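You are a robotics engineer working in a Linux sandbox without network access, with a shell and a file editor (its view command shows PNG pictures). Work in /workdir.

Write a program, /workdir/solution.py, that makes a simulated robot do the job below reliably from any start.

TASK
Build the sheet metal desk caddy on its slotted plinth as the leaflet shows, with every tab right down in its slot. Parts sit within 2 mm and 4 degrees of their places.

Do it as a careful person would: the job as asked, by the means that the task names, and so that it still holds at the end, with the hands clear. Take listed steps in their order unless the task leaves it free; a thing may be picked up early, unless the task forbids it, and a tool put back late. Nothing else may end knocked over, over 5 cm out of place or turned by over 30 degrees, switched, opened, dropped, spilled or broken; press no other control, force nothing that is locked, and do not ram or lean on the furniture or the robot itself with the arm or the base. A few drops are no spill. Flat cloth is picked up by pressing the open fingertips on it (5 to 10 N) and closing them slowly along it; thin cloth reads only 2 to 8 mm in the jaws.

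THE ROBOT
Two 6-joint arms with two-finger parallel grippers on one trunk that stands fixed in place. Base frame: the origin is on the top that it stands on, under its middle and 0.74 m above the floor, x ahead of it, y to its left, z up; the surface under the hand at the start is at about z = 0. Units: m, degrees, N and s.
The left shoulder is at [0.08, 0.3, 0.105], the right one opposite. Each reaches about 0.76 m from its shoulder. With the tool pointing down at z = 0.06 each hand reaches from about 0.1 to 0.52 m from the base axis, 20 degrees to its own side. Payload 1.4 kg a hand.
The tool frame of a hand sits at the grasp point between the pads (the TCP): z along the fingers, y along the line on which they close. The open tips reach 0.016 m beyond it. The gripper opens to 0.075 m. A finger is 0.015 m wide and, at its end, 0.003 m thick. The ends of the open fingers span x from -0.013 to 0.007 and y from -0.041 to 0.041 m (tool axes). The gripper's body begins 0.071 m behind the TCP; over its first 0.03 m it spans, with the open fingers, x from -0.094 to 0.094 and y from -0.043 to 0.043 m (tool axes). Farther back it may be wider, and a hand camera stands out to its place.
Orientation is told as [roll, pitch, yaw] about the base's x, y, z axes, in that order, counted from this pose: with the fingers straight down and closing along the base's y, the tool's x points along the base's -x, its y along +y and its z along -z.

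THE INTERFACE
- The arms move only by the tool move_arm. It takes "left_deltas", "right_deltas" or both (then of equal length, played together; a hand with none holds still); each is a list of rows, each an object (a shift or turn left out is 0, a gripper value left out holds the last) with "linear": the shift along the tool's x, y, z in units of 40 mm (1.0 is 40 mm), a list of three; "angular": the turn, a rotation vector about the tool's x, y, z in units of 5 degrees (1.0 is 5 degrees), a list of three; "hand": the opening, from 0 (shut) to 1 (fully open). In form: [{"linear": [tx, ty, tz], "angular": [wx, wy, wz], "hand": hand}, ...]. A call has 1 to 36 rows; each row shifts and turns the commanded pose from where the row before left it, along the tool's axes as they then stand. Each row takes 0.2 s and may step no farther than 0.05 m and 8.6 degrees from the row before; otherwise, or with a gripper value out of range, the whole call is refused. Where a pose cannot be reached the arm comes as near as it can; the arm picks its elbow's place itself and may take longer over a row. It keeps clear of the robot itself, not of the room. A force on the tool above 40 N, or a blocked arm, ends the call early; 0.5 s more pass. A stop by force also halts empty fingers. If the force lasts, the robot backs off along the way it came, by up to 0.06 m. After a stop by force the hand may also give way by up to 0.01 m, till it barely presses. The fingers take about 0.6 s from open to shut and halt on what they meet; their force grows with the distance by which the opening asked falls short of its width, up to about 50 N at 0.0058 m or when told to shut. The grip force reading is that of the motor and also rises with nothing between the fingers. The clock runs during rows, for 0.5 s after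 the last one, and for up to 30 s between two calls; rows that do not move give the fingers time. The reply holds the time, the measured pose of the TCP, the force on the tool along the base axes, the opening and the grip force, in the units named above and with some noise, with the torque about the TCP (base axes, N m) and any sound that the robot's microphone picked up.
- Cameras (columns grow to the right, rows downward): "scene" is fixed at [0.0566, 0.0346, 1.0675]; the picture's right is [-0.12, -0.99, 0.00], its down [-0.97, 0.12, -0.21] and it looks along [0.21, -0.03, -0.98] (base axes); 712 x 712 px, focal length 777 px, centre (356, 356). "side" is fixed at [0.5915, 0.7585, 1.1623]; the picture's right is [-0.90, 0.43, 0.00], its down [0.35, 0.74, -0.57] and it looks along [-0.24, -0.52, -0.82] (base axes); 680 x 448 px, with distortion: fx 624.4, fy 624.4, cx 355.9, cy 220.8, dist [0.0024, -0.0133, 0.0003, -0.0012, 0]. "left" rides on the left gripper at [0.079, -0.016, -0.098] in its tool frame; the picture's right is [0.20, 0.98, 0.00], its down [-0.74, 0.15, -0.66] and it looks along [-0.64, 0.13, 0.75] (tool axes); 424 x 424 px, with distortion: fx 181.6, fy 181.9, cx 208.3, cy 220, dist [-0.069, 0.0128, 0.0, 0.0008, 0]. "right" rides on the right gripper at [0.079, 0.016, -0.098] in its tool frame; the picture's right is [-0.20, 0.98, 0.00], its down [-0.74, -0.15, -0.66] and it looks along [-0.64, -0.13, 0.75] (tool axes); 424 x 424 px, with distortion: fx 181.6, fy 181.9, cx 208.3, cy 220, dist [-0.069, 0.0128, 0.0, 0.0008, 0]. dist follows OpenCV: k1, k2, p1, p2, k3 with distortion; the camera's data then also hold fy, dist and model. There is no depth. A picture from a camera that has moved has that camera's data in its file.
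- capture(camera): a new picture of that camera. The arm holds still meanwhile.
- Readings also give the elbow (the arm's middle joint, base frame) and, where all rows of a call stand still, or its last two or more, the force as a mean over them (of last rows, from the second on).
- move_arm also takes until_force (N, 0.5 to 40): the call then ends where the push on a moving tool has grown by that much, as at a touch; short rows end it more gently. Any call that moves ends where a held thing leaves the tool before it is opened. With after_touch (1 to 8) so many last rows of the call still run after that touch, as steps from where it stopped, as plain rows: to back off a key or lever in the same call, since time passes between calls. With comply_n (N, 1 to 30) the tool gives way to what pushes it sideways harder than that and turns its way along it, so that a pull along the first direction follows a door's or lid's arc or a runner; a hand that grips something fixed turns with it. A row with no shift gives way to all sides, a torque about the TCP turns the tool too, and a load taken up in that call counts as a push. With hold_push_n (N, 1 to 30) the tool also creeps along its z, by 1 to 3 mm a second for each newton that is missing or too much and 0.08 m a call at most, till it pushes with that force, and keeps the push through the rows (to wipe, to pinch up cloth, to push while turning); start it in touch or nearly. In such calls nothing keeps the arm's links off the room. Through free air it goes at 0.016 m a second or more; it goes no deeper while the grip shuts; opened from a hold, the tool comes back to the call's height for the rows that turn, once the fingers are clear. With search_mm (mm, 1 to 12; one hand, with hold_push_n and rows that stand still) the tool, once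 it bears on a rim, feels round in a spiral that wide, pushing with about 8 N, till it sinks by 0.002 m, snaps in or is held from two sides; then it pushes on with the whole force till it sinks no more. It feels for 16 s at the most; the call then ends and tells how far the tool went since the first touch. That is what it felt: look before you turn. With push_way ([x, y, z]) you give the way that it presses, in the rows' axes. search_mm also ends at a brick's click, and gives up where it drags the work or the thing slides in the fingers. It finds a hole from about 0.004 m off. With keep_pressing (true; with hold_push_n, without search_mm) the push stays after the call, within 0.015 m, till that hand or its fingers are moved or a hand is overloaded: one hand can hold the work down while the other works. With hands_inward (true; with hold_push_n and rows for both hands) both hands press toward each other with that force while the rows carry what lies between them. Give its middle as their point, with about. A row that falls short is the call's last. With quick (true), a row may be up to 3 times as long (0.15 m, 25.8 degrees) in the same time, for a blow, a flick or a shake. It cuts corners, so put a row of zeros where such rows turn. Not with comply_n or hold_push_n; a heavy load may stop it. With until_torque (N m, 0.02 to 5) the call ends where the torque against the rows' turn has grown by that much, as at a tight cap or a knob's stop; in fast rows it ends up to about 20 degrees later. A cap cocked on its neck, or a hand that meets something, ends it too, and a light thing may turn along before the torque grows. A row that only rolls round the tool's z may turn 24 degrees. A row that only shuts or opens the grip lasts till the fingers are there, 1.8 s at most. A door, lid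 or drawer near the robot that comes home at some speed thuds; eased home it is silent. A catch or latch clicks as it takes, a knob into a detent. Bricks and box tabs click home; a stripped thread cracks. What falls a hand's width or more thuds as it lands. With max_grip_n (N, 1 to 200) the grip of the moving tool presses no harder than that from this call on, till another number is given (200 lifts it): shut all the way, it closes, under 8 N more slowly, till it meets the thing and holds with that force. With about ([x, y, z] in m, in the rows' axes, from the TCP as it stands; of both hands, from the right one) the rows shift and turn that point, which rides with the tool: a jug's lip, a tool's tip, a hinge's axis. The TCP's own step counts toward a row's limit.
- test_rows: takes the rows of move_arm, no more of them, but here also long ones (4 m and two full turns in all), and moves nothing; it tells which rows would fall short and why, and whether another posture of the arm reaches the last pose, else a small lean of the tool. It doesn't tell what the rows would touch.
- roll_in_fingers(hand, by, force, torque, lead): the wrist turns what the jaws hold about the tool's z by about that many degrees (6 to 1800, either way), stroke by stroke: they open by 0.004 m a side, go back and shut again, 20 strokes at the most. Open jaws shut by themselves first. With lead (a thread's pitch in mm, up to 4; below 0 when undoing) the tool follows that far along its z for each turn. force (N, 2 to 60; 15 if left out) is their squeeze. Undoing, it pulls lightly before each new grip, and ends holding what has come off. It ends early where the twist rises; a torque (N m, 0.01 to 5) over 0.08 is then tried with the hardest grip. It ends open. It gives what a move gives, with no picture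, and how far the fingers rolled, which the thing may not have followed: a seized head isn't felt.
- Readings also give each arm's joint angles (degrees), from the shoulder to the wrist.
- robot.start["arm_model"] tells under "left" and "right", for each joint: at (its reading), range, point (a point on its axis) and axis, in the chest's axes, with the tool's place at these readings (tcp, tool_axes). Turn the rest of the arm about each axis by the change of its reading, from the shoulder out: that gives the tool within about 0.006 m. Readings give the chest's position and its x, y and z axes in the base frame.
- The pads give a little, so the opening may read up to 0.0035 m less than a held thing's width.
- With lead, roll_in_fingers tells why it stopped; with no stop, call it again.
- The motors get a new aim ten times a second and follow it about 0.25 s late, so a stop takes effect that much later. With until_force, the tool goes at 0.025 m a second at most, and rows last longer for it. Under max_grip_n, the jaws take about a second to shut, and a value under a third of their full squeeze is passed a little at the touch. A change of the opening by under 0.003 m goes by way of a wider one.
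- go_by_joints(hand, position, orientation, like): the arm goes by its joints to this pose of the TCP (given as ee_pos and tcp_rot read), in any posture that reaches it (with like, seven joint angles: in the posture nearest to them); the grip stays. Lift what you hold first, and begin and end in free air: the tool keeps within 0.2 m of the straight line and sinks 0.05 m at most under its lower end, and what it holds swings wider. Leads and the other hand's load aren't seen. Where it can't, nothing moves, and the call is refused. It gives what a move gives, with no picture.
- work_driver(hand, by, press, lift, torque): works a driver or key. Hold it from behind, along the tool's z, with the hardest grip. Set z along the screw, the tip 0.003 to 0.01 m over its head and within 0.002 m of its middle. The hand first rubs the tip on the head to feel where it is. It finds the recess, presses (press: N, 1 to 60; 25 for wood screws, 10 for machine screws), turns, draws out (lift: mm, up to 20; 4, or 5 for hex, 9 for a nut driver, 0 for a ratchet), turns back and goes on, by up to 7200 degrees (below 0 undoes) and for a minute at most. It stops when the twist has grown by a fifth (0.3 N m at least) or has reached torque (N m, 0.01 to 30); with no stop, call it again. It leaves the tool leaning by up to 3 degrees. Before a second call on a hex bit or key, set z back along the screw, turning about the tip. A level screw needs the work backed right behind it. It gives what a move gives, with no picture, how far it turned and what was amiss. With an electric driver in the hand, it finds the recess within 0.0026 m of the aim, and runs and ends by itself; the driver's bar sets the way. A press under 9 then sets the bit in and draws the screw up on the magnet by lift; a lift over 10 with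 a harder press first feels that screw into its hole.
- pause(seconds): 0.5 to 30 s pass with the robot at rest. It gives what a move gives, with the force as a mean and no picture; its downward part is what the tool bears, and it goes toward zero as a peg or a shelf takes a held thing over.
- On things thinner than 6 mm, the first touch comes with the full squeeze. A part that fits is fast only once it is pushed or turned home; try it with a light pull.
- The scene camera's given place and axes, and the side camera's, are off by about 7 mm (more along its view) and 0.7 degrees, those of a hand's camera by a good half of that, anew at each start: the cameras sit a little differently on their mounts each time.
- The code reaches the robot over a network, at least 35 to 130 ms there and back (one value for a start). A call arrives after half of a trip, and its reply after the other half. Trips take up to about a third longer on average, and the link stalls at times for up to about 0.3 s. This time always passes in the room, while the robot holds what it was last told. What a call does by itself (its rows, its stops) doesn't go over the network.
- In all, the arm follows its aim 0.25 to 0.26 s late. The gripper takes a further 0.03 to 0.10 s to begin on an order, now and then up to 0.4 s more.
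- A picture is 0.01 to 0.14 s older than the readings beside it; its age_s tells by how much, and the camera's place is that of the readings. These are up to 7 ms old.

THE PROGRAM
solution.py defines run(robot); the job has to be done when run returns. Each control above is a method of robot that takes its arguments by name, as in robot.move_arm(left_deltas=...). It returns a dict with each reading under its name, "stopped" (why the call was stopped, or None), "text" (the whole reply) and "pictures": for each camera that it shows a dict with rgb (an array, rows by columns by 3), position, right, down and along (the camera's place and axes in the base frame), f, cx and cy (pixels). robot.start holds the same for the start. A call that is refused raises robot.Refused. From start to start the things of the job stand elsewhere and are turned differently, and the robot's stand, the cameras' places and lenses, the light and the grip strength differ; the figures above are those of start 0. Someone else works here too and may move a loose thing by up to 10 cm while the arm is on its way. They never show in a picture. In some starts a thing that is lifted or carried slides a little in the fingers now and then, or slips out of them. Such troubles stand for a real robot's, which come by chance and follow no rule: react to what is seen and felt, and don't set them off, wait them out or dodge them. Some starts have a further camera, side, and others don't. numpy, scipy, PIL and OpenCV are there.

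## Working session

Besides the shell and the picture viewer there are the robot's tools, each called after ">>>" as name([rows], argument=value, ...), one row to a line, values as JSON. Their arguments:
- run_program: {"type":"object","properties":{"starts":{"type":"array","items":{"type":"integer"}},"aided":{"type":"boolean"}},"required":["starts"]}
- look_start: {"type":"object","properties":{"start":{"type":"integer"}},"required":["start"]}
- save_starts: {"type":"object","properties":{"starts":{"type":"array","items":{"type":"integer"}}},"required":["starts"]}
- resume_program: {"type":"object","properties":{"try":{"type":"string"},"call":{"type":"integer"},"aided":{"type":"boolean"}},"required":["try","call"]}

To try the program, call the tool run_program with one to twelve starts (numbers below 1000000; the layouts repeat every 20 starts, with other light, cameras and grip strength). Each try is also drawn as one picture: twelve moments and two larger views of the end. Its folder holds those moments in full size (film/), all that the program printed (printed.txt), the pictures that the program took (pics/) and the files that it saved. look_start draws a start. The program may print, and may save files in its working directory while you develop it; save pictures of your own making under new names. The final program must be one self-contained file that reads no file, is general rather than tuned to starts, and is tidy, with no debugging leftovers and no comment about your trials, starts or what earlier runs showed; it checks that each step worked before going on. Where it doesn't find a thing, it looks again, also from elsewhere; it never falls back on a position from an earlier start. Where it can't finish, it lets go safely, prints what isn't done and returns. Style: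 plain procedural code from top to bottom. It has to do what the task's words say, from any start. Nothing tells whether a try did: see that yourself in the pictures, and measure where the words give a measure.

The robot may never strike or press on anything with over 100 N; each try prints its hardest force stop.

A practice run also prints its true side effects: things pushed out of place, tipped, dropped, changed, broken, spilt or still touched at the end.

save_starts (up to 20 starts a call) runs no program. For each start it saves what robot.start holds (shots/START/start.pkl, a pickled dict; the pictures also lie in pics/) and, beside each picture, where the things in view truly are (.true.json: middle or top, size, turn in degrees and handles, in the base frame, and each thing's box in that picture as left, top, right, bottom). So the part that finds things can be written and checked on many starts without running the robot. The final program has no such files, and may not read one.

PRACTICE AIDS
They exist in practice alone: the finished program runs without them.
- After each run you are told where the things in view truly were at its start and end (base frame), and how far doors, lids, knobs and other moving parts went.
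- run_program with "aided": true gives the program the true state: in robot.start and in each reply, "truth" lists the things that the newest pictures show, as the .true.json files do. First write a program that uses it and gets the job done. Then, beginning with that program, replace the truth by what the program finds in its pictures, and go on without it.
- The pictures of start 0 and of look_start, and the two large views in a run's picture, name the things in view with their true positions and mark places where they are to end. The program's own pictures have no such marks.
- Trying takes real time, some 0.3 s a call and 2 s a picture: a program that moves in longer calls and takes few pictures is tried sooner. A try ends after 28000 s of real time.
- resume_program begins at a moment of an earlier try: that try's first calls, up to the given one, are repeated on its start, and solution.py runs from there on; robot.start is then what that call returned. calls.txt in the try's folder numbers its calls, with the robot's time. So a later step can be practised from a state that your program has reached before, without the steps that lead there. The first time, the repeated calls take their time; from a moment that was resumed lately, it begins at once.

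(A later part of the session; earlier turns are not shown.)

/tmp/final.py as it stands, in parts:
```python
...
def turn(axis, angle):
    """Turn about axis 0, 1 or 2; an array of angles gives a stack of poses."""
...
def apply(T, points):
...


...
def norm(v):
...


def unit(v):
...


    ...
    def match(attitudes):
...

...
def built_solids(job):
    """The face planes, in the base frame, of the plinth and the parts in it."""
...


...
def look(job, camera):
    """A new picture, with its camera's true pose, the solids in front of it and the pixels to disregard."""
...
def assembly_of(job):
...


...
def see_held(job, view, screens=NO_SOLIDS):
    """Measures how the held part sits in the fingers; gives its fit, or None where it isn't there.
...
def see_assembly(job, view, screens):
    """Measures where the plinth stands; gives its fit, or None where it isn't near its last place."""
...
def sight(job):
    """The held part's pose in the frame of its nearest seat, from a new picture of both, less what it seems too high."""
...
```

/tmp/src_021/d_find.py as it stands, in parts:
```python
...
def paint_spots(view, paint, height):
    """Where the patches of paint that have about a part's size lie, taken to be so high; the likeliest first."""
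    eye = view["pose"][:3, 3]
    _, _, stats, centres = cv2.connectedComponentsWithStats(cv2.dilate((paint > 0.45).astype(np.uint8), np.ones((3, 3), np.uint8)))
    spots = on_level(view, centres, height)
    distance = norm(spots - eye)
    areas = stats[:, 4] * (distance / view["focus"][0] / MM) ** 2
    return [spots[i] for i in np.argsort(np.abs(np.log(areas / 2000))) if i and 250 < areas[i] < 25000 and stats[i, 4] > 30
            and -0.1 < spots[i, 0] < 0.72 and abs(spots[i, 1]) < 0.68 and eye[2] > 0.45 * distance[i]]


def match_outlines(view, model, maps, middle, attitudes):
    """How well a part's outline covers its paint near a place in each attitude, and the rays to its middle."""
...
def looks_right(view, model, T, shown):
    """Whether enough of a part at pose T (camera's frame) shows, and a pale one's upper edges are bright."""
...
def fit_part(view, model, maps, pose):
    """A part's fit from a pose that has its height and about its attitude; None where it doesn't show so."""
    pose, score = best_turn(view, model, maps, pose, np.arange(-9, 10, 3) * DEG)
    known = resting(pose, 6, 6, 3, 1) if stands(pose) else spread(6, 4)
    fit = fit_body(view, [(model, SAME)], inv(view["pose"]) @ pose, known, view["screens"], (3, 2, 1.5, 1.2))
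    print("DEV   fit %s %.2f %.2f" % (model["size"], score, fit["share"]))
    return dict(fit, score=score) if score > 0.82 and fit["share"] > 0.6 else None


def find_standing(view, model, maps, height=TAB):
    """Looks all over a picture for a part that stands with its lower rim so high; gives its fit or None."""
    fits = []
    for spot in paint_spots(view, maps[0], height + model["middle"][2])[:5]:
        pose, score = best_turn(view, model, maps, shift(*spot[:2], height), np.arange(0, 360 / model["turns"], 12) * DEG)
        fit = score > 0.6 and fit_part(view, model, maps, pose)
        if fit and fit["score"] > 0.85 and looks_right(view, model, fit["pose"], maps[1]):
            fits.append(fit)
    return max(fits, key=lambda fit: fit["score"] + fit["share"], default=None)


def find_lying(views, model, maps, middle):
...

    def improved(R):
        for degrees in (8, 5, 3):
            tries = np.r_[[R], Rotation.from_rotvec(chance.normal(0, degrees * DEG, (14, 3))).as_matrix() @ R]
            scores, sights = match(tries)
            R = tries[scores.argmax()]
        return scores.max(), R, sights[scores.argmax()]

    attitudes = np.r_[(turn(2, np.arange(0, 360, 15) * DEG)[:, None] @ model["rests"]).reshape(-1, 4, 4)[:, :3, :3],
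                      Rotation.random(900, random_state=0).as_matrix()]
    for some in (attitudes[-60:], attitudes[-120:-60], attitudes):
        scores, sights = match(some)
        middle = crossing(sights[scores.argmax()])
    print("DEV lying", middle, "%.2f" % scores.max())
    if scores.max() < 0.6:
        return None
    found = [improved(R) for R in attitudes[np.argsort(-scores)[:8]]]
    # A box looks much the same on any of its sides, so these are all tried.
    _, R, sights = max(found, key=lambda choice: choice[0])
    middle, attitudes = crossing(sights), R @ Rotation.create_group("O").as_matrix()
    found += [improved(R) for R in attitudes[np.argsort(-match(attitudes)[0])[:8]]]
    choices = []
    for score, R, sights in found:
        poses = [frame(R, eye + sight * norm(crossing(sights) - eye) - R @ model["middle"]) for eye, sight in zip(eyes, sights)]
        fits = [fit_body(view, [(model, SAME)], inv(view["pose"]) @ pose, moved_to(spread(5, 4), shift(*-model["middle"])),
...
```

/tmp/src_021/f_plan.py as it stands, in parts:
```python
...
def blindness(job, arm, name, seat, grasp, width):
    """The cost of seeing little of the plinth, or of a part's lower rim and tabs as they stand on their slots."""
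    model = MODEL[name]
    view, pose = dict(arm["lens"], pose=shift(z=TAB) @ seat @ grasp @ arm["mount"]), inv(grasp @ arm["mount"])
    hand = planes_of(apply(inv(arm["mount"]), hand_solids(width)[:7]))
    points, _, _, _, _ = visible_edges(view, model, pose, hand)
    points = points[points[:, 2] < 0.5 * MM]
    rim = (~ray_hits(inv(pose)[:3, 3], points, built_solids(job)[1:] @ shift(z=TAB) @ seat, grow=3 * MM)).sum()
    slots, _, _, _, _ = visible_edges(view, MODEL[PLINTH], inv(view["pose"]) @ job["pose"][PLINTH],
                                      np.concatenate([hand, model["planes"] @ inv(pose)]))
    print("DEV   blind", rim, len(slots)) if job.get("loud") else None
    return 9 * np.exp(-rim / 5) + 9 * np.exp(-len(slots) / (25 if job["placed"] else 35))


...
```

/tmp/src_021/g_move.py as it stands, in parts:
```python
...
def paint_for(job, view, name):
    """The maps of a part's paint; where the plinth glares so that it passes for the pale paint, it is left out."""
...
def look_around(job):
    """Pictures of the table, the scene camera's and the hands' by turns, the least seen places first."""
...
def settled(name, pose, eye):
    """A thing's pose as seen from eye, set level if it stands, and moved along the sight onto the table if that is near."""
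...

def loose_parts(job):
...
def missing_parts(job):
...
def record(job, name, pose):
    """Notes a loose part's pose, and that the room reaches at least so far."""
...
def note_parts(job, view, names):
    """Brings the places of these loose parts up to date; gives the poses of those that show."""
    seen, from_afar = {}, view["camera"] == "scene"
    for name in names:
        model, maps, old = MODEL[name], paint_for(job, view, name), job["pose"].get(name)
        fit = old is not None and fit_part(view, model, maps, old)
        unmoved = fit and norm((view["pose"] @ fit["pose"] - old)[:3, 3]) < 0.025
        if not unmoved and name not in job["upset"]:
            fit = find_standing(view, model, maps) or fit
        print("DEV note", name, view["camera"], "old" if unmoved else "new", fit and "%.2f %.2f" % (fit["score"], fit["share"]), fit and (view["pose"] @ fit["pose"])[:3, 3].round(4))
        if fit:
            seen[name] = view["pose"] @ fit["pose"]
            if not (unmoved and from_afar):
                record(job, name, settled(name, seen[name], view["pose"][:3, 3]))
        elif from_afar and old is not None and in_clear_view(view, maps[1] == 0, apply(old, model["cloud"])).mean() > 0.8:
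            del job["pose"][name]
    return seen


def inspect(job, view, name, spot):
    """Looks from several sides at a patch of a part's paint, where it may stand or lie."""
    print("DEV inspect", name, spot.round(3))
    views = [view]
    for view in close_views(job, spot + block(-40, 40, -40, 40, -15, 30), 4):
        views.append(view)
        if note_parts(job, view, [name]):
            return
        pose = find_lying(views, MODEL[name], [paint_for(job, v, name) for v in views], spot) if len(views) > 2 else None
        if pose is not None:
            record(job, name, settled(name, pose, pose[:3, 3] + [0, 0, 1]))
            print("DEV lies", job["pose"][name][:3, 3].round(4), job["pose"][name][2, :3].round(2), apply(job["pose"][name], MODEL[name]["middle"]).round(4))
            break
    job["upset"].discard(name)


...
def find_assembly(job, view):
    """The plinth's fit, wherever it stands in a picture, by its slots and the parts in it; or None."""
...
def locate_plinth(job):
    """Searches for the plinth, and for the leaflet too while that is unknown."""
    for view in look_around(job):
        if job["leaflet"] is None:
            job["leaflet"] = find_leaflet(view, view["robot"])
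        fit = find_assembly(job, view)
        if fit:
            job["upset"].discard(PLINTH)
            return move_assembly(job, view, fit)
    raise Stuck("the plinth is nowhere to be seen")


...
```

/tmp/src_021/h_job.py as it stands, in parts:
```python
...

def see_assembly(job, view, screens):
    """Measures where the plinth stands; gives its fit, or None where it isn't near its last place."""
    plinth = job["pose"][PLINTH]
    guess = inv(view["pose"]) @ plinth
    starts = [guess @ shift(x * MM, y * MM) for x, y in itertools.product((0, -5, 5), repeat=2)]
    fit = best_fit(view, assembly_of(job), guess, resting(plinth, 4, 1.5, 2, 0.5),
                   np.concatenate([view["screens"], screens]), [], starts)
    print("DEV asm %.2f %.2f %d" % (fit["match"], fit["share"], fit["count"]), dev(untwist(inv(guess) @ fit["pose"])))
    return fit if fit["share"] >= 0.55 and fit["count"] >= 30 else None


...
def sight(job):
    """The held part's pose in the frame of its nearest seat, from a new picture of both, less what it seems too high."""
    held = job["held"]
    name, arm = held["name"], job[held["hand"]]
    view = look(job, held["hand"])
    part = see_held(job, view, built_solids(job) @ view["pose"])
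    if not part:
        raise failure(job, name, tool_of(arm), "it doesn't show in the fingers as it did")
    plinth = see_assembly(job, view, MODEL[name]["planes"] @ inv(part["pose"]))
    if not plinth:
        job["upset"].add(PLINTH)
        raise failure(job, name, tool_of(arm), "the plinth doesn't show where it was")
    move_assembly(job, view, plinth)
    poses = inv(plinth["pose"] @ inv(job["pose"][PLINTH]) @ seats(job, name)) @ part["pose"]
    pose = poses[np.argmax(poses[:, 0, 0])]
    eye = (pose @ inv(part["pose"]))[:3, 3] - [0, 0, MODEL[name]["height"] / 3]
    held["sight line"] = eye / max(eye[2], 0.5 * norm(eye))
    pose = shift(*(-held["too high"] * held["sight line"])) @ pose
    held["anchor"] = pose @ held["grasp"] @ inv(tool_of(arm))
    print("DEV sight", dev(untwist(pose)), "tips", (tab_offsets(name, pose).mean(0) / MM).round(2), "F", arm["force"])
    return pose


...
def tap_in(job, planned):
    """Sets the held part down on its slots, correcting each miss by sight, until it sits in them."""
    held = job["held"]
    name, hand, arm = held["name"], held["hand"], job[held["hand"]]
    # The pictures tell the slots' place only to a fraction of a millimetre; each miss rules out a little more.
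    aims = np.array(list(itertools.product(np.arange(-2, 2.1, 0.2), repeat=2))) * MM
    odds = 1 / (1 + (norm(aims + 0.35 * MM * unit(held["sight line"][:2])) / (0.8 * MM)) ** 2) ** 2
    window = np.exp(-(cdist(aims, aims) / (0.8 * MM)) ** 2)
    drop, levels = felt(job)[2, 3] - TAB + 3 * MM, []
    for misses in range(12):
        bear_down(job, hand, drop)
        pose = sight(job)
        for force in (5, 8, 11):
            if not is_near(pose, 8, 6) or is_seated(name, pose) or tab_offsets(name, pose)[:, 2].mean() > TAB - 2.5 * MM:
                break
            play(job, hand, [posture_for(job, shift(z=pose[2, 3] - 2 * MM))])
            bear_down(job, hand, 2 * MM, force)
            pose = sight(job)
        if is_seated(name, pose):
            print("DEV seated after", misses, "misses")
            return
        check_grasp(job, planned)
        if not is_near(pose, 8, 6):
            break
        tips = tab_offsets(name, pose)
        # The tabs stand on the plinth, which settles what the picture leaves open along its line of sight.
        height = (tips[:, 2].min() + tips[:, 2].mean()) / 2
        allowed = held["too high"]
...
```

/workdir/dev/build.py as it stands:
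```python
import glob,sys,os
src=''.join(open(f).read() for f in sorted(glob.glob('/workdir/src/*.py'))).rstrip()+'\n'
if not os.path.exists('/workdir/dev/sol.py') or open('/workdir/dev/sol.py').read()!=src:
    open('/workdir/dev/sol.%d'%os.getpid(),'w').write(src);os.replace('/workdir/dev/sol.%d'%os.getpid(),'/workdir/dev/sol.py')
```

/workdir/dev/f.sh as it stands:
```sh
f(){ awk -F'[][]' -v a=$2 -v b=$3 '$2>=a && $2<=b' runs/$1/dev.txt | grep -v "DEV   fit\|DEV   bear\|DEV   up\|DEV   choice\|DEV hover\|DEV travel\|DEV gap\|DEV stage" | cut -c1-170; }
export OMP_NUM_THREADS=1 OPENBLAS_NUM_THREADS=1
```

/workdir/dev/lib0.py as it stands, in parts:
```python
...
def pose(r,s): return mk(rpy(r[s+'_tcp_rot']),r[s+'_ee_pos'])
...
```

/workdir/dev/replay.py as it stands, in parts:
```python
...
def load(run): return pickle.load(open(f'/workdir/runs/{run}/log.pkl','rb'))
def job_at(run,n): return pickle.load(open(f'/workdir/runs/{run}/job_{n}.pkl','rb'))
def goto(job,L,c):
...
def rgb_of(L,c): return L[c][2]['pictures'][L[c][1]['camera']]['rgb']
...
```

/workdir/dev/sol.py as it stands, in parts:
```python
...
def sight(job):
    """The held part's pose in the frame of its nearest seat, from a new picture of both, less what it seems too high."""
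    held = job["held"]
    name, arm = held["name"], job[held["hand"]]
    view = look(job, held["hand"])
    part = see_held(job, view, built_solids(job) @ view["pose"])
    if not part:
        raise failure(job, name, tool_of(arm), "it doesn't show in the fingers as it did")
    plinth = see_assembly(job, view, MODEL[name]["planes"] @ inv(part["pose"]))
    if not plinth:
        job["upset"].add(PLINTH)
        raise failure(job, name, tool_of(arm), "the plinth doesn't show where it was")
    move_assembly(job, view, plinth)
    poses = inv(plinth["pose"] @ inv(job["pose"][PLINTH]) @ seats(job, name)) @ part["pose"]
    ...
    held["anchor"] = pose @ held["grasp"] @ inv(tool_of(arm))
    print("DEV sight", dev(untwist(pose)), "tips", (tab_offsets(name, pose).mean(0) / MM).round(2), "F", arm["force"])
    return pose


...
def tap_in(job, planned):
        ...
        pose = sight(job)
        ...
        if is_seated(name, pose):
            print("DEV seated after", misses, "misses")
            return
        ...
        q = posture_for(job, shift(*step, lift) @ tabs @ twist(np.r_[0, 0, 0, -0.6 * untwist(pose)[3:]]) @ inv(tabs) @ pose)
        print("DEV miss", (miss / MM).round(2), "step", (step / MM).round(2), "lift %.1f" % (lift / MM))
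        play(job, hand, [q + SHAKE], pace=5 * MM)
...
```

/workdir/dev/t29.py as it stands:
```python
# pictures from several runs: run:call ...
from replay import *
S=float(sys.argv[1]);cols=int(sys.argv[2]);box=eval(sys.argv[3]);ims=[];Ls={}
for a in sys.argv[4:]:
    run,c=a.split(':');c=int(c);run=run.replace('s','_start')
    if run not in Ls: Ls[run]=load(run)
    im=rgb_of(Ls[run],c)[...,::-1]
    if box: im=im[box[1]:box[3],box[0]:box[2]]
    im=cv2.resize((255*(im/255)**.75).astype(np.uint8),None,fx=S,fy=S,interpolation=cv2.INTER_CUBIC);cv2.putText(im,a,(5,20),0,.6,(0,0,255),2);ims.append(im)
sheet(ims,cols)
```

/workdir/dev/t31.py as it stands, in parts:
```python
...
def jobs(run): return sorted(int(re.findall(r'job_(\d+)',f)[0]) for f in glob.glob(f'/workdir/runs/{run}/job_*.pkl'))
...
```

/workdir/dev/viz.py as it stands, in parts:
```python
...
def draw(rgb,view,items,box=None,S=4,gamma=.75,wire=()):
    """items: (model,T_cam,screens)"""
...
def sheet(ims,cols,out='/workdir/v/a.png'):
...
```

```bash
cd /workdir && . dev/f.sh; cat dev/viz.py; cat dev/t34.py | head -30; ls runs/020_start13/job_*
```

```text
import sys;sys.path.insert(0,'/workdir/dev')
import build
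from sol import *
import pickle,json
np.set_printoptions(precision=3,suppress=True,linewidth=170)
NONE=np.zeros((0,6,4));I4=np.eye(4)
def nice(v): return np.round(np.r_[v[:3]/MM,v[3:]/DEG],2)
def draw(rgb,view,items,box=None,S=4,gamma=.75,wire=()):
    """items: (model,T_cam,screens)"""
    pts=[];
    for m,T,sc in items:
        s=visible_edges(view,m,T,sc);pts.append((project(view,apply(T,s[0])),s[4]))
    if box is None:
        a=pts[0][0];box=[*np.maximum(a.min(0)-10,0).astype(int),*(a.max(0)+10).astype(int)]
    im=rgb[box[1]:box[3],box[0]:box[2],::-1];im=(255*(im/255)**gamma).astype(np.uint8)
    im=cv2.resize(im,None,fx=S,fy=S,interpolation=cv2.INTER_CUBIC)
    f=lambda p:tuple(int(x) for x in np.round(((p-box[:2])+.5)*S*16-8))
    for a,o in pts:
        for p,k in zip(a,o): cv2.circle(im,f(p),18,(255,0,255) if k else (255,255,0),-1,cv2.LINE_AA,4)
    for B in wire:
        for i in range(8):
            for b in (1,2,4):
                if not i&b:
                    L=project(view,np.linspace(B[i],B[i|b],6))
                    for p,q in zip(L,L[1:]): cv2.line(im,f(p),f(q),(0,255,0),1,cv2.LINE_AA,4)
    return im
def sheet(ims,cols,out='/workdir/v/a.png'):
    h=max(i.shape[0] for i in ims);w=max(i.shape[1] for i in ims)
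    ims=[cv2.copyMakeBorder(i,0,h-i.shape[0],0,w-i.shape[1],0) for i in ims]
    while len(ims)%cols: ims.append(ims[0]*0)
    cv2.imwrite(out,np.vstack([np.hstack(ims[i:i+cols]) for i in range(0,len(ims),cols)]))
def caps(run):
    L=pickle.load(open(f'/workdir/runs/{run}/log.pkl','rb'));out={}
    for i,(n,k,o) in enumerate(L):
        if 'clock' in o: last=o
        if n=='capture': out[i]=(k['camera'],o['pictures'][k['camera']],last)
    return out
def plots(rows,W=1300,H=170):
    """rows: list of lists of series"""
    ims=[]
    for ss in rows:
        im=np.full((H,W,3),255,np.uint8);lo=min(np.min(s) for s in ss);hi=max(np.max(s) for s in ss)+1e-9
        for s,c in zip(ss,((200,80,0),(0,0,220),(0,150,0),(0,0,0))):
            p=np.c_[np.linspace(50,W-5,len(s)),(H-6)-(np.array(s)-lo)/(hi-lo)*(H-12)].astype(np.int32)
            cv2.polylines(im,[p],False,c,1,cv2.LINE_AA)
            for x in p: cv2.circle(im,tuple(map(int,x)),2,c,-1)
        cv2.putText(im,'%.2f'%hi,(0,12),0,.4,(0,0,0));cv2.putText(im,'%.2f'%lo,(0,H-4),0,.4,(0,0,0));im[-1]=0;ims.append(im)
    sheet(ims,1)
from t31 import *
run='019_start9';L=load(run);job=job_at(run,105);ims=[]
for c in (104,106,115,171):
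    goto(job,L,c);view=look(job,'right');held=job['held'];M=MODEL[held['name']]
    j=copy.deepcopy({k:v for k,v in job.items() if k!='robot'}) if c==104 else job
    fit=see_held(j,view,built_solids(job)@view['pose'])
    print(c,nice(untwist(j['held']['grasp']@FINGERS_DOWN)), L[c-1][2]['right_grip_width'])
    ims.append(draw(rgb_of(L,c),view,[(M,fit['pose'],view['screens'])],box=[150,70,260,180],S=7))
    ims.append(cv2.resize((255*(rgb_of(L,c)[70:180,150:260,::-1]/255)**.75).astype(np.uint8),None,fx=7,fy=7,interpolation=cv2.INTER_CUBIC))
sheet([cv2.resize(i,None,fx=.6,fy=.6,interpolation=cv2.INTER_AREA) for i in ims[::2]+ims[1::2]],4)
runs/020_start13/job_191.pkl
runs/020_start13/job_212.pkl
runs/020_start13/job_214.pkl
runs/020_start13/job_22.pkl
runs/020_start13/job_239.pkl
runs/020_start13/job_266.pkl
runs/020_start13/job_275.pkl
runs/020_start13/job_284.pkl
runs/020_start13/job_288.pkl
runs/020_start13/job_297.pkl
runs/020_start13/job_323.pkl
runs/020_start13/job_332.pkl
runs/020_start13/job_336.pkl
runs/020_start13/job_345.pkl
runs/020_start13/job_349.pkl
runs/020_start13/job_358.pkl
runs/020_start13/job_36.pkl
runs/020_start13/job_362.pkl
runs/020_start13/job_366.pkl
runs/020_start13/job_375.pkl
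runs/020_start13/job_51.pkl
runs/020_start13/job_52.pkl
runs/020_start13/job_66.pkl
runs/020_start13/job_80.pkl
```

```bash
cd /workdir/dev && . ./f.sh; cat > t37.py <<'EOF'
# overlay of sight(): run job call...
from t31 import *
run=sys.argv[1].replace('s','_start');L=load(run);job=job_at(run,int(sys.argv[2]));ims=[];job['held'].setdefault('too high',0)
for c in map(int,sys.argv[3:]):
    goto(job,L,c);held=job['held'];view=look(job,held['hand']);M=MODEL[held['name']]
    part=see_held(job,view,built_solids(job)@view['pose'])
    sc=M['planes']@inv(part['pose'])
    f=see_assembly(job,view,sc)
    items=[(m,f['pose']@p,np.concatenate([view['screens'],sc]+[m2['planes']@inv(f['pose']@p2) for m2,p2 in assembly_of(job) if m2 is not m])) for m,p in assembly_of(job)] if f else []
    box=[40,40,330,250]
    ims.append(draw(rgb_of(L,c),view,items+[(M,part['pose'],view['screens'])],box=box,S=2.5))
    ims.append(draw(rgb_of(L,c),view,[],box=box,S=2.5))
sheet(ims,2)
EOF
python t37.py 020s13 80 81 87
```

```text
DEV fresh 0.69 0.85 194 was 0.65
DEV held 0.65 0.85 195 [-0.53 -0.16  0.2  -0.12  0.66  0.14]
DEV asm 0.40 0.60 133 [ 0.34  4.05  1.24 -0.1   0.11  0.37]
DEV fresh 0.66 0.75 172 was 0.57
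DEV held 0.57 0.79 180 [ 0.64  0.09 -0.29 -0.03 -0.77 -0.34]
DEV asm 0.45 0.57 130 [-0.6   6.68  0.3  -0.17  0.57  0.38]
```

View /workdir/v/a.png

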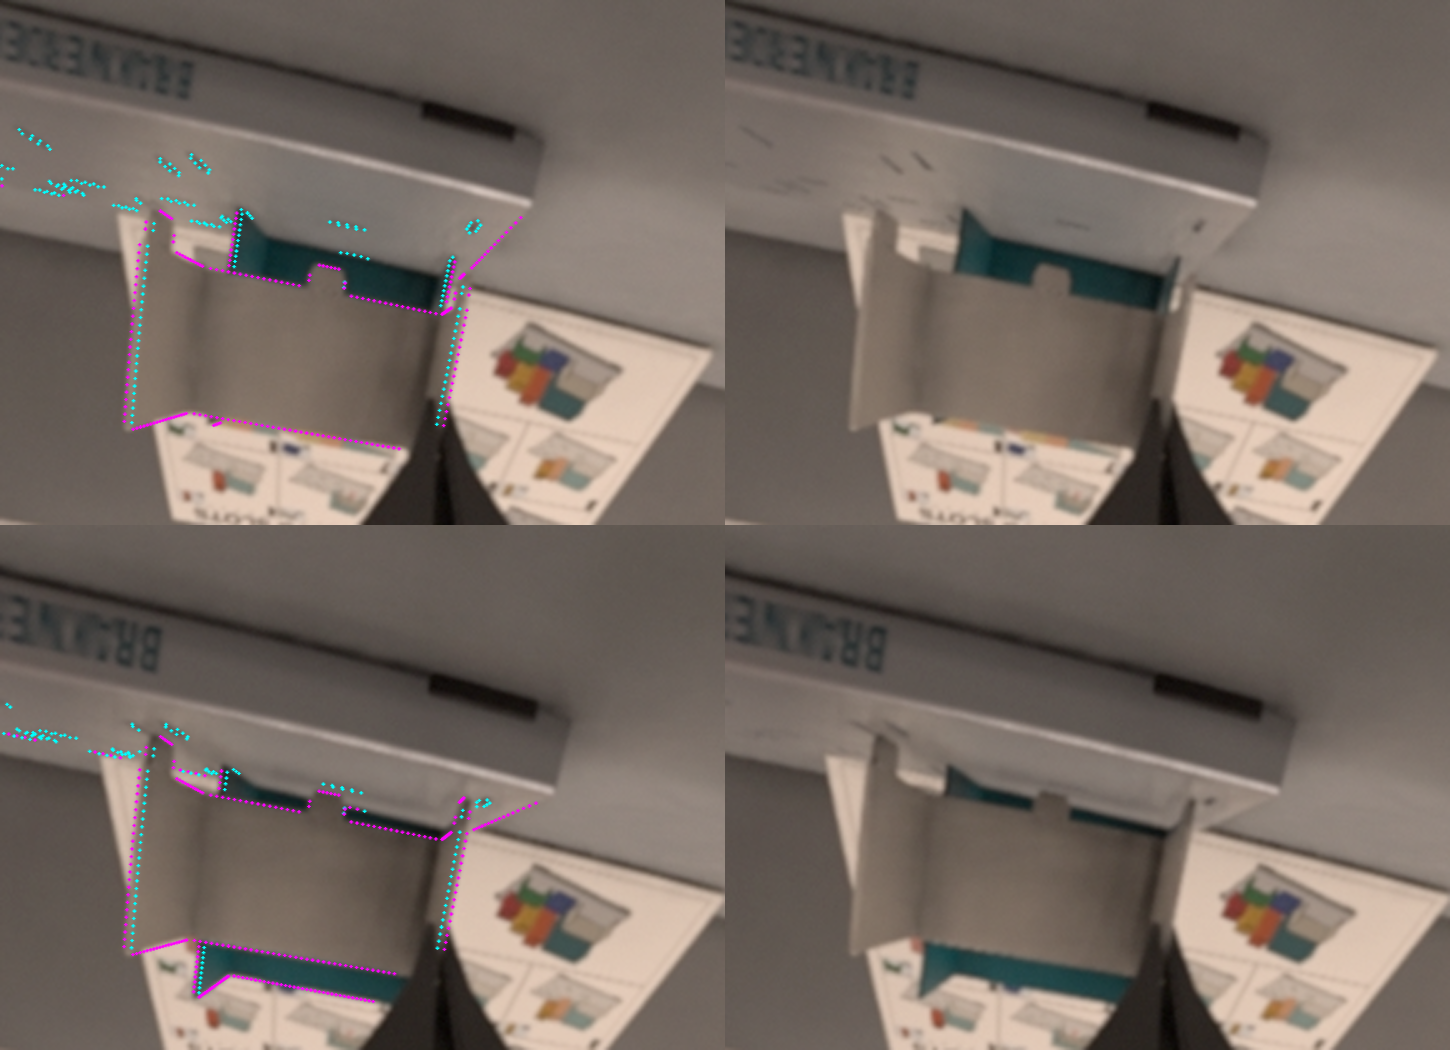

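```bash
cd /workdir/dev && . ./f.sh; cat > t38.py <<'EOF'
# misses against the camera's elevation
from t31 import *
rows=[]
for d in sorted(sum([glob.glob(f'/workdir/runs/{r}_start*') for r in sys.argv[1:]],[])):
    run=os.path.basename(d);lines=[(int(re.match(r'\[(\d+)',l)[1]),l) for l in open(d+'/dev.txt') if l[0]=='[']
    for n in jobs(run):
        job=job_at(run,n);h=job['held']
        if not h or not any(c==n+1 and 'DEV sight' in l for c,l in lines): continue
        eye=(h['grasp']@job[h['hand']]['mount'])[:3,3];el=np.degrees(np.arctan2(eye[2]+TAB,norm(eye[:2])))
        m=0;ok=False;sh=[];ct=[];hs=[]
        for c,l in lines:
            if c<=n: continue
            if 'DEV miss' in l: m+=1
            if 'DEV asm' in l: sh.append(float(l.split()[4]));ct.append(int(l.split()[5]))
            if 'DEV held' in l: hs.append(float(l.split()[4]))
            if 'seated after' in l: ok=True;break
            if '] The' in l: why=l.split(':')[-1].strip()[:25];break
        rows.append((el,norm(eye)/MM,m,ok,np.median(sh),np.median(ct),np.median(hs),list(DESIGN).index(h['name']),h['width']>.003,run[:3]+'s'+run.split('start')[1]+':%d'%n,'' if ok else why))
rows.sort();A=np.array([r[:9] for r in rows],float)
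for lo,hi in zip((0,20,30,40,50,60,70),(20,30,40,50,60,70,90)):
    s=A[(A[:,0]>=lo)&(A[:,0]<hi)]
    if len(s): print('elev %d-%d n=%d misses %.1f ok %.2f share %.2f count %d'%(lo,hi,len(s),s[:,2].mean(),s[:,3].mean(),s[:,4].mean(),s[:,5].mean()))
for k in range(7):
  for w in (0,1):
    s=A[(A[:,7]==k)&(A[:,8]==w)]
    if len(s): print(list(DESIGN)[k],'across' if w else 'wall',len(s),'misses %.1f'%s[:,2].mean(),np.sort(s[:,2]).astype(int))
for r in rows:
    if r[2]>=6 or not r[3]: print('el %.0f d %.0f misses %d %s asm %.2f %d held %.2f part %d %s'%r[:9],*r[9:])
EOF
python t38.py 019 020 021
```

```text
elev 0-20 n=4 misses 4.0 ok 0.25 share 0.64 count 198
elev 30-40 n=14 misses 2.1 ok 1.00 share 0.87 count 305
elev 40-50 n=24 misses 2.4 ok 0.83 share 0.91 count 358
elev 50-60 n=31 misses 2.3 ok 0.94 share 0.91 count 368
elev 60-70 n=20 misses 4.0 ok 0.80 share 0.93 count 417
elev 70-90 n=17 misses 1.9 ok 0.88 share 0.96 count 533
tall letter pocket wall 15 misses 2.5 [0 0 0 0 1 1 2 2 3 4 4 4 5 5 7]
note pocket wall 17 misses 3.4 [ 1  1  1  1  1  1  2  2  2  3  3  3  4  6  7  8 12]
tall pen tube across 20 misses 4.3 [ 0  0  0  0  1  2  2  3  3  3  4  4  5  5  6  7  8  9 12 12]
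middle pen tube wall 4 misses 1.5 [0 0 2 4]
middle pen tube across 10 misses 2.4 [0 1 1 1 1 2 2 3 6 7]
short pen tube wall 4 misses 2.2 [1 2 3 3]
short pen tube across 11 misses 2.5 [ 0  0  0  1  1  2  2  3  3  3 12]
clip well wall 16 misses 0.8 [0 0 0 0 0 0 0 0 0 0 1 1 2 2 3 3]
ticket pocket wall 11 misses 1.6 [0 0 0 1 1 1 2 3 3 3 4]
ticket pocket across 2 misses 4.5 [3 6]
el 10 d 149 misses 2 False asm 0.56 116 held 0.79 part 1 False 020s13:214 the plinth doesn't show w
el 11 d 149 misses 12 False asm 0.60 124 held 0.79 part 1 False 020s13:80 its tabs didn't find thei
el 11 d 149 misses 1 False asm 0.56 127 held 0.78 part 1 False 020s13:191 the plinth doesn't show w
el 40 d 162 misses 7 True asm 0.86 362 held 0.98 part 3 True 020s15:188 
el 40 d 149 misses 6 True asm 0.80 296 held 0.86 part 3 True 021s33:207 
el 44 d 160 misses 12 False asm 0.84 155 held 0.67 part 4 True 021s21:155 its tabs didn't find thei
el 44 d 161 misses 8 True asm 0.99 252 held 0.96 part 1 False 019s7:66 
el 45 d 145 misses 0 False asm 0.95 590 held 0.89 part 5 False 021s22:220 it has slid in the finger
el 45 d 145 misses 0 False asm 0.89 635 held 0.93 part 5 False 019s9:686 it has slid in the finger
el 47 d 162 misses 0 False asm 0.96 388 held 0.92 part 3 False 019s11:173 it has slid in the finger
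el 49 d 176 misses 8 True asm 0.83 231 held 0.89 part 2 True 021s17:87 
el 52 d 148 misses 2 False asm 0.93 418 held 0.73 part 5 False 020s15:313 it doesn't show in the fi
el 54 d 187 misses 7 True asm 0.91 372 held 0.89 part 2 True 021s19:117 
el 56 d 192 misses 0 False asm 0.87 400 held 0.87 part 2 True 019s9:105 it has slid in the finger
el 58 d 174 misses 6 True asm 0.90 435 held 0.89 part 1 False 021s22:56 
el 58 d 172 misses 7 True asm 0.92 429 held 0.90 part 1 False 019s12:79 
el 59 d 197 misses 7 True asm 1.00 179 held 0.92 part 0 False 021s34:34 
el 60 d 156 misses 6 True asm 0.93 624 held 0.86 part 6 True 021s22:252 
el 62 d 205 misses 5 False asm 0.95 460 held 0.90 part 2 True 019s9:490 its tabs didn't find thei
el 62 d 206 misses 9 False asm 0.88 436 held 0.79 part 2 True 019s9:335 its tabs didn't find thei
el 62 d 205 misses 12 False asm 0.94 462 held 0.81 part 2 True 019s9:205 its tabs didn't find thei
el 62 d 205 misses 12 False asm 0.88 447 held 0.84 part 2 True 019s9:108 its tabs didn't find thei
el 73 d 164 misses 0 False asm 0.98 453 held 0.95 part 4 True 021s17:195 it has slid in the finger
el 79 d 210 misses 0 False asm 0.94 529 held 0.92 part 2 True 019s9:597 it has slid in the finger
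el 81 d 214 misses 6 True asm 0.93 478 held 0.95 part 2 True 020s15:130 
```

```bash
cd /workdir && . dev/f.sh; python - <<'EOF'
import re
def sub(f,a,b):
    s=open(f).read();assert s.count(a)==1,(f,a,s.count(a));open(f,'w').write(s.replace(a,b))
# fit quality
sub('src/d_find.py','''    return dict(fit, score=score) if score > 0.82 and fit["share"] > 0.6 else None
''','''    quality = score + 0.4 * fit["share"]
    return dict(fit, quality=quality) if quality > 1.1 else None
''')
sub('src/d_find.py','''        if fit and fit["score"] > 0.85 and looks_right(view, model, fit["pose"], maps[1]):
            fits.append(fit)
    return max(fits, key=lambda fit: fit["score"] + fit["share"], default=None)
''','''        if fit and fit["quality"] > 1.19 and looks_right(view, model, fit["pose"], maps[1]):
            fits.append(fit)
    return best_of(fits)


def best_of(fits):
    return max(filter(None, fits), key=lambda fit: fit["quality"], default=None)


def on_its_sides(model):
    """The attitudes in which a part may rest on the table."""
    return (turn(2, np.arange(0, 360, 15) * DEG)[:, None] @ model["rests"]).reshape(-1, 4, 4)[:, :3, :3]


def likely_spots(view, model, maps):
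    """The patches of a part's paint, each with how well the part would match it at rest; the best first."""
    spots = paint_spots(view, maps[0], 0.025)[:8]
    return sorted(((match_outlines(view, model, maps, spot, on_its_sides(model))[0].max(), spot) for spot in spots),
                  key=lambda choice: -choice[0])
''')
sub('src/d_find.py','''    attitudes = np.r_[(turn(2, np.arange(0, 360, 15) * DEG)[:, None] @ model["rests"]).reshape(-1, 4, 4)[:, :3, :3],
                      Rotation.random(900, random_state=0).as_matrix()]
''','''    attitudes = np.r_[on_its_sides(model), Rotation.random(900, random_state=0).as_matrix()]
''')
sub('src/d_find.py','''    if scores.max() < 0.6:
        return None
    found''','''    if scores.max() < 0.6 or not -0.02 < middle[2] < 0.16:
        return None
    found''')
sub('src/d_find.py','and -0.1 < spots[i, 0] < 0.72','and -0.05 < spots[i, 0] < 0.72')
sub('src/g_move.py','''            fit = find_standing(view, model, maps) or fit
        print("DEV note", name, view["camera"], "old" if unmoved else "new", fit and "%.2f %.2f" % (fit["score"], fit["share"])''','''            fit = best_of([fit, find_standing(view, model, maps)])
        print("DEV note", name, view["camera"], "old" if unmoved else "new", fit and "%.2f %.2f" % (fit["quality"] - 0.4 * fit["share"], fit["share"])''')
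sub('src/g_move.py','''def inspect(job, view, name, spot):''','''def is_borne(job, name, pose):
    """Whether a part at this pose rests on the table or on something else."""
    points = apply(pose, MODEL[name]["cloud"])
    others = np.concatenate([apply(place, MODEL[other]["cloud"]) for other, place in job["pose"].items()])
    return points[:, 2].min() < 22 * MM or cdist(points, others).min() < 22 * MM


def inspect(job, view, name, spot):''')
sub('src/g_move.py','''        if pose is not None:
            record(job, name, settled(name, pose, pose[:3, 3] + [0, 0, 1]))''','''        if pose is not None and is_borne(job, name, pose):
            record(job, name, settled(name, pose, pose[:3, 3] + [0, 0, 1]))''')
sub('src/g_move.py','''    for view in look_around(job):
        note_parts(job, view, loose_parts(job) if view["camera"] == "scene" else missing_parts(job))
        for name in missing_parts(job):
            for spot in paint_spots(view, paint_for(job, view, name)[0], 0.025)[:2]:
                if name not in job["pose"] and all(norm(spot - old) > 0.04 for old in tried[name]):
''','''    for count, view in enumerate(look_around(job)):
        note_parts(job, view, loose_parts(job) if view["camera"] == "scene" else missing_parts(job))
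        for name in missing_parts(job):
            for score, spot in likely_spots(view, MODEL[name], paint_for(job, view, name))[:2]:
                # Patches that match the part poorly wait until most of the table has been seen.
                worthy = score > (0.91 if count < 5 else 0.5) and all(norm(spot - old) > 0.04 for old in tried[name])
                print("DEV spot", name, "%.2f" % score, spot.round(3))
                if worthy and name not in job["pose"]:
''')
sub('src/f_plan.py','''    print("DEV   blind", rim, len(slots)) if job.get("loud") else None
    return 9 * np.exp(-rim / 5) + 9 * np.exp(-len(slots) / (25 if job["placed"] else 35))
''','''    steepness = np.arcsin(unit(inv(pose)[:3, 3] + [0, 0, TAB])[2])
    return 9 * (np.exp(-rim / 5) + np.exp(-len(slots) / (25 if job["placed"] else 35)) + np.exp(2 - steepness / (6 * DEG)))
''')
sub('src/f_plan.py','''"""The cost of seeing little of the plinth, or of a part's lower rim and tabs as they stand on their slots."""''','''"""The cost of seeing the plinth barely or flatly, or little of a part's lower rim and tabs as they stand on their slots."""''')
sub('src/h_job.py','''    plinth = see_assembly(job, view, MODEL[name]["planes"] @ inv(part["pose"]))
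''','''    view["screens"] = np.concatenate([view["screens"], MODEL[name]["planes"] @ inv(part["pose"])])
    plinth = see_assembly(job, view) or find_assembly(job, view)
''')
sub('src/h_job.py','def see_assembly(job, view, screens):','def see_assembly(job, view, screens=NO_SOLIDS):')
sub('src/h_job.py','''    for misses in range(12):''','''    for _ in range(12):''')
sub('src/h_job.py','''print("DEV seated after", misses, "misses")''','''print("DEV seated after misses")''')
EOF
cd dev; cat > t39.py <<'EOF'
# spots of a part in logged pictures: run name call...
from t31 import *
run=sys.argv[1].replace('s','_start');L=load(run);name=[n for n in DESIGN if n.startswith(sys.argv[2])][0];J=jobs(run)
for c in map(int,sys.argv[3:]):
    job=job_at(run,max(n for n in J if n<c));goto(job,L,c);view=look(job,L[c][1]['camera']);t=time.time()
    s=likely_spots(view,MODEL[name],paint_for(job,view,name))
    print(c,view['camera'],['%.2f %.2f,%.2f'%(a,*b[:2]) for a,b in s],'%.1f s'%(time.time()-t))
EOF
grep "note note pocket scene" ../runs/020_start14/dev.txt | cut -c1-60 | tr '\n' ' '; echo; python t39.py 020s14 note 114 123 158; python t39.py 021s33 note 27 82 96 97;python t39.py 021s33 "tall pen" 27; python t39.py 020s13 note 276 324
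```

```text
[21] DEV note note pocket scene new 0.98 0.90 [ 0.2557 -0.32 [24] DEV note note pocket scene old 0.98 0.91 [ 0.2557 -0.32 [28] DEV note note pocket scene old 0.98 0.92 [ 0.2557 -0.32 [32] DEV note note pocket scene old 0.98 0.91 [ 0.2557 -0.32 [35] DEV note note pocket scene old 0.98 0.91 [ 0.2557 -0.32 [38] DEV note note pocket scene old 0.98 0.89 [ 0.2557 -0.32 [63] DEV note note pocket scene old 0.98 0.90 [ 0.2557 -0.32 [78] DEV note note pocket scene new False False [114] DEV note note pocket scene new 0.85 0.60 [ 0.2531 -0.3 [119] DEV note note pocket scene new 0.85 0.61 [ 0.2531 -0.3 [123] DEV note note pocket scene new False False [158] DEV note note pocket scene new False False [191] DEV note note pocket scene new False False [208] DEV note note pocket scene new False False [239] DEV note note pocket scene old 0.90 0.97 [0.422  0.430 
114 scene ['0.97 0.25,-0.31', '0.90 0.72,0.14', '0.90 0.65,0.27', '0.89 0.69,0.29', '0.89 0.71,0.24', '0.87 0.68,0.19', '0.74 0.07,0.51', '0.73 0.11,0.54'] 3.6 s
123 scene ['0.97 0.25,-0.31', '0.90 0.72,0.14', '0.89 0.65,0.28', '0.89 0.65,0.34', '0.86 0.69,0.20'] 2.0 s
158 scene ['0.97 0.25,-0.31', '0.89 0.72,0.17', '0.89 0.68,0.24', '0.89 0.66,0.26', '0.89 0.66,0.20', '0.76 0.29,0.49'] 2.7 s
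27 scene [] 0.1 s
82 scene [] 0.0 s
96 left [] 0.0 s
97 scene ['0.75 0.02,-0.18', '0.51 0.41,0.59'] 1.1 s
27 scene ['0.91 0.20,-0.23'] 0.2 s
276 scene ['0.97 0.39,0.31', '0.42 0.40,0.58'] 1.2 s
324 scene ['0.98 0.38,0.40', '0.42 0.40,0.58'] 1.0 s
```

```bash
cd /workdir/dev && . ./f.sh; cd ..; f 020_start14 318 333 | grep -v "note \(note\|clip\|tick\|short\)" | cut -c1-140; f 020_start16 26 40 | grep -v "note \(note\|clip\|tick\|short\|middle\|tall pen\)"| cut -c1-140; ls runs/020_start16/job* runs/020_start14/job_3*; cd dev; python t29.py 0.9 2 None 020s14:114 020s14:326 020s16:33 2>&1 | tail -1; grep -n "scene" ../runs/020_start14/calls.txt | tail -3;  grep -n "scene" ../runs/020_start16/calls.txt | tail -3
```

```text
[318] DEV down [-2.01  0.61  0.54 -0.05  0.09 -0.05]
[320] DEV lifted 0.0309
[321] DEV fresh 0.73 0.95 134 None
[321] DEV held 0.73 0.95 134 [-0.58  0.75 -0.44 -0.16 -0.04 -0.16]
[321] DEV plan middle pen tube left 0.032 [ -2.38  -0.74  62.96  -0.1  -37.57  -0.21] True [ 0.185 -0.081  0.018] 0.8 t 1669.7
[322] INJECT drop middle pen tube 17/19 [ 0.187 -0.067  0.042]
[323] DEV slipped at [ 0.1864 -0.0655  0.1053] 1676.2
[324] The middle pen tube: it slipped out of the fingers.
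[326] DEV note middle pen tube scene new False False
[326] DEV inspect middle pen tube [ 0.096 -0.079  0.025]
[328] DEV note middle pen tube right new False False
[330] DEV note middle pen tube right new False False
[330] DEV lying [ 0.0833 -0.0793  0.0222] 0.97
[330] DEV lies [ 0.1135 -0.0768  0.0163] [ 0.02 -1.    0.02] [[ 0.0827 -0.0802  0.0169]]
[331] Stopped: no grasp takes the middle pen tube to its seat. Not built in: middle pen tube, short pen tube, clip well, ticket pocket
[27] DEV lifted 0.0012
[28] DEV fresh 0.74 0.92 237 None
[28] DEV held 0.74 0.92 237 [ 0.05 -0.02  0.43 -0.04  0.2  -0.08]
[28] DEV plan tall letter pocket left 0.002 [ 42.02   2.08  79.8  -23.73 -23.71 -87.8 ] True [ 0.27  -0.201  0.018] 0.2 t 51.9
[29] INJECT drop tall letter pocket 3/5 [ 0.164 -0.073  0.069]
[30] DEV slipped at [ 0.1967 -0.045   0.1491] 55.4
[31] The tall letter pocket: it slipped out of the fingers.
[33] DEV note tall letter pocket scene new False False
[33] DEV inspect tall letter pocket [0.081 0.088 0.025]
[35] DEV note tall letter pocket left new False False
[37] DEV note tall letter pocket left new False False
[37] DEV lying [0.0798 0.0829 0.0213] 0.98
[37] DEV lies [0.0906 0.0456 0.0214] [-0.02 -1.   -0.  ] [[0.0792 0.0823 0.0213]]
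[38] Stopped: no grasp takes the tall letter pocket to its seat. Not built in: tall letter pocket, note pocket, tall pen tube, middle pen tu
runs/020_start14/job_312.pkl
runs/020_start14/job_313.pkl
runs/020_start14/job_325.pkl
runs/020_start16/job_20.pkl
runs/020_start16/job_32.pkl
```

View /workdir/v/a.png

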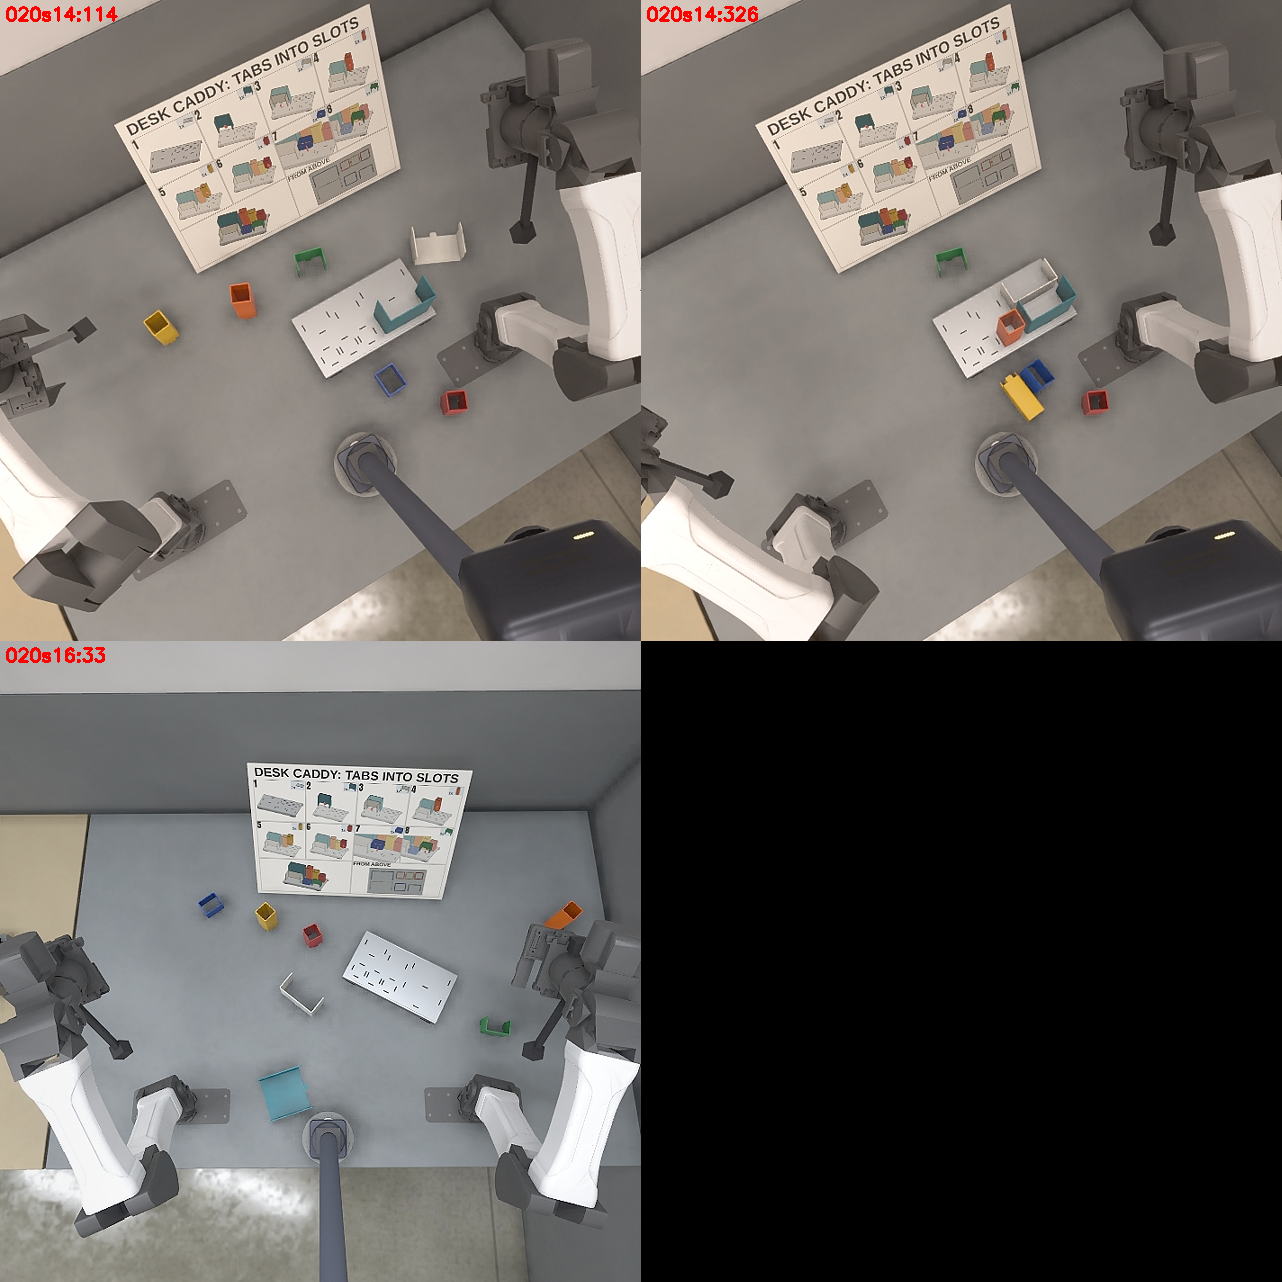

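```bash
cd /workdir/dev && cat t25.py
```

```text
# fallen-part stress test: python t25.py A B [names]
from t24 import *
def case(i,ks=range(7)):
    rng=np.random.default_rng(i);s=i%20;job=fake(s,rng);names=list(DESIGN);k=rng.choice(ks);n=names[k]
    for m in names[:k]: job['pose'][m]=seats(job,m)[0];job['placed'].append(m)
    M=MODEL[n];a,b=job['pose'][n][:3,3],seats(job,n)[0][:3,3]
    good=[r for r in M['rests'][1:] if r[2,2]>-.5]
    while True:
        r=rng.integers(len(good));p=a+(b-a)*rng.random()+rng.normal(0,.03,3)
        T=shift(p[0],p[1],0)@turn(2,rng.uniform(0,7))@good[r]
        room=surroundings(job,'left',[n]);c=apply(T,M['cloud'])
        if (cdist(c,room['balls'][:,:3])-room['balls'][:,3]).min()>0 and outside(room['planes'],c).min()>0: break
    job['pose'][n]=T
    return job,n,r
if __name__=='__main__':
  print([len(grasps_of(n)['poses']) for n in DESIGN])
  for i in range(int(sys.argv[1]),int(sys.argv[2])):
    job,n,r=case(i,eval(sys.argv[3]));T=job['pose'][n]
    print(i,n,'up',T[2,:3].round(1),'at',T[:2,3].round(2),do(job,n,routes=False),flush=True)
```

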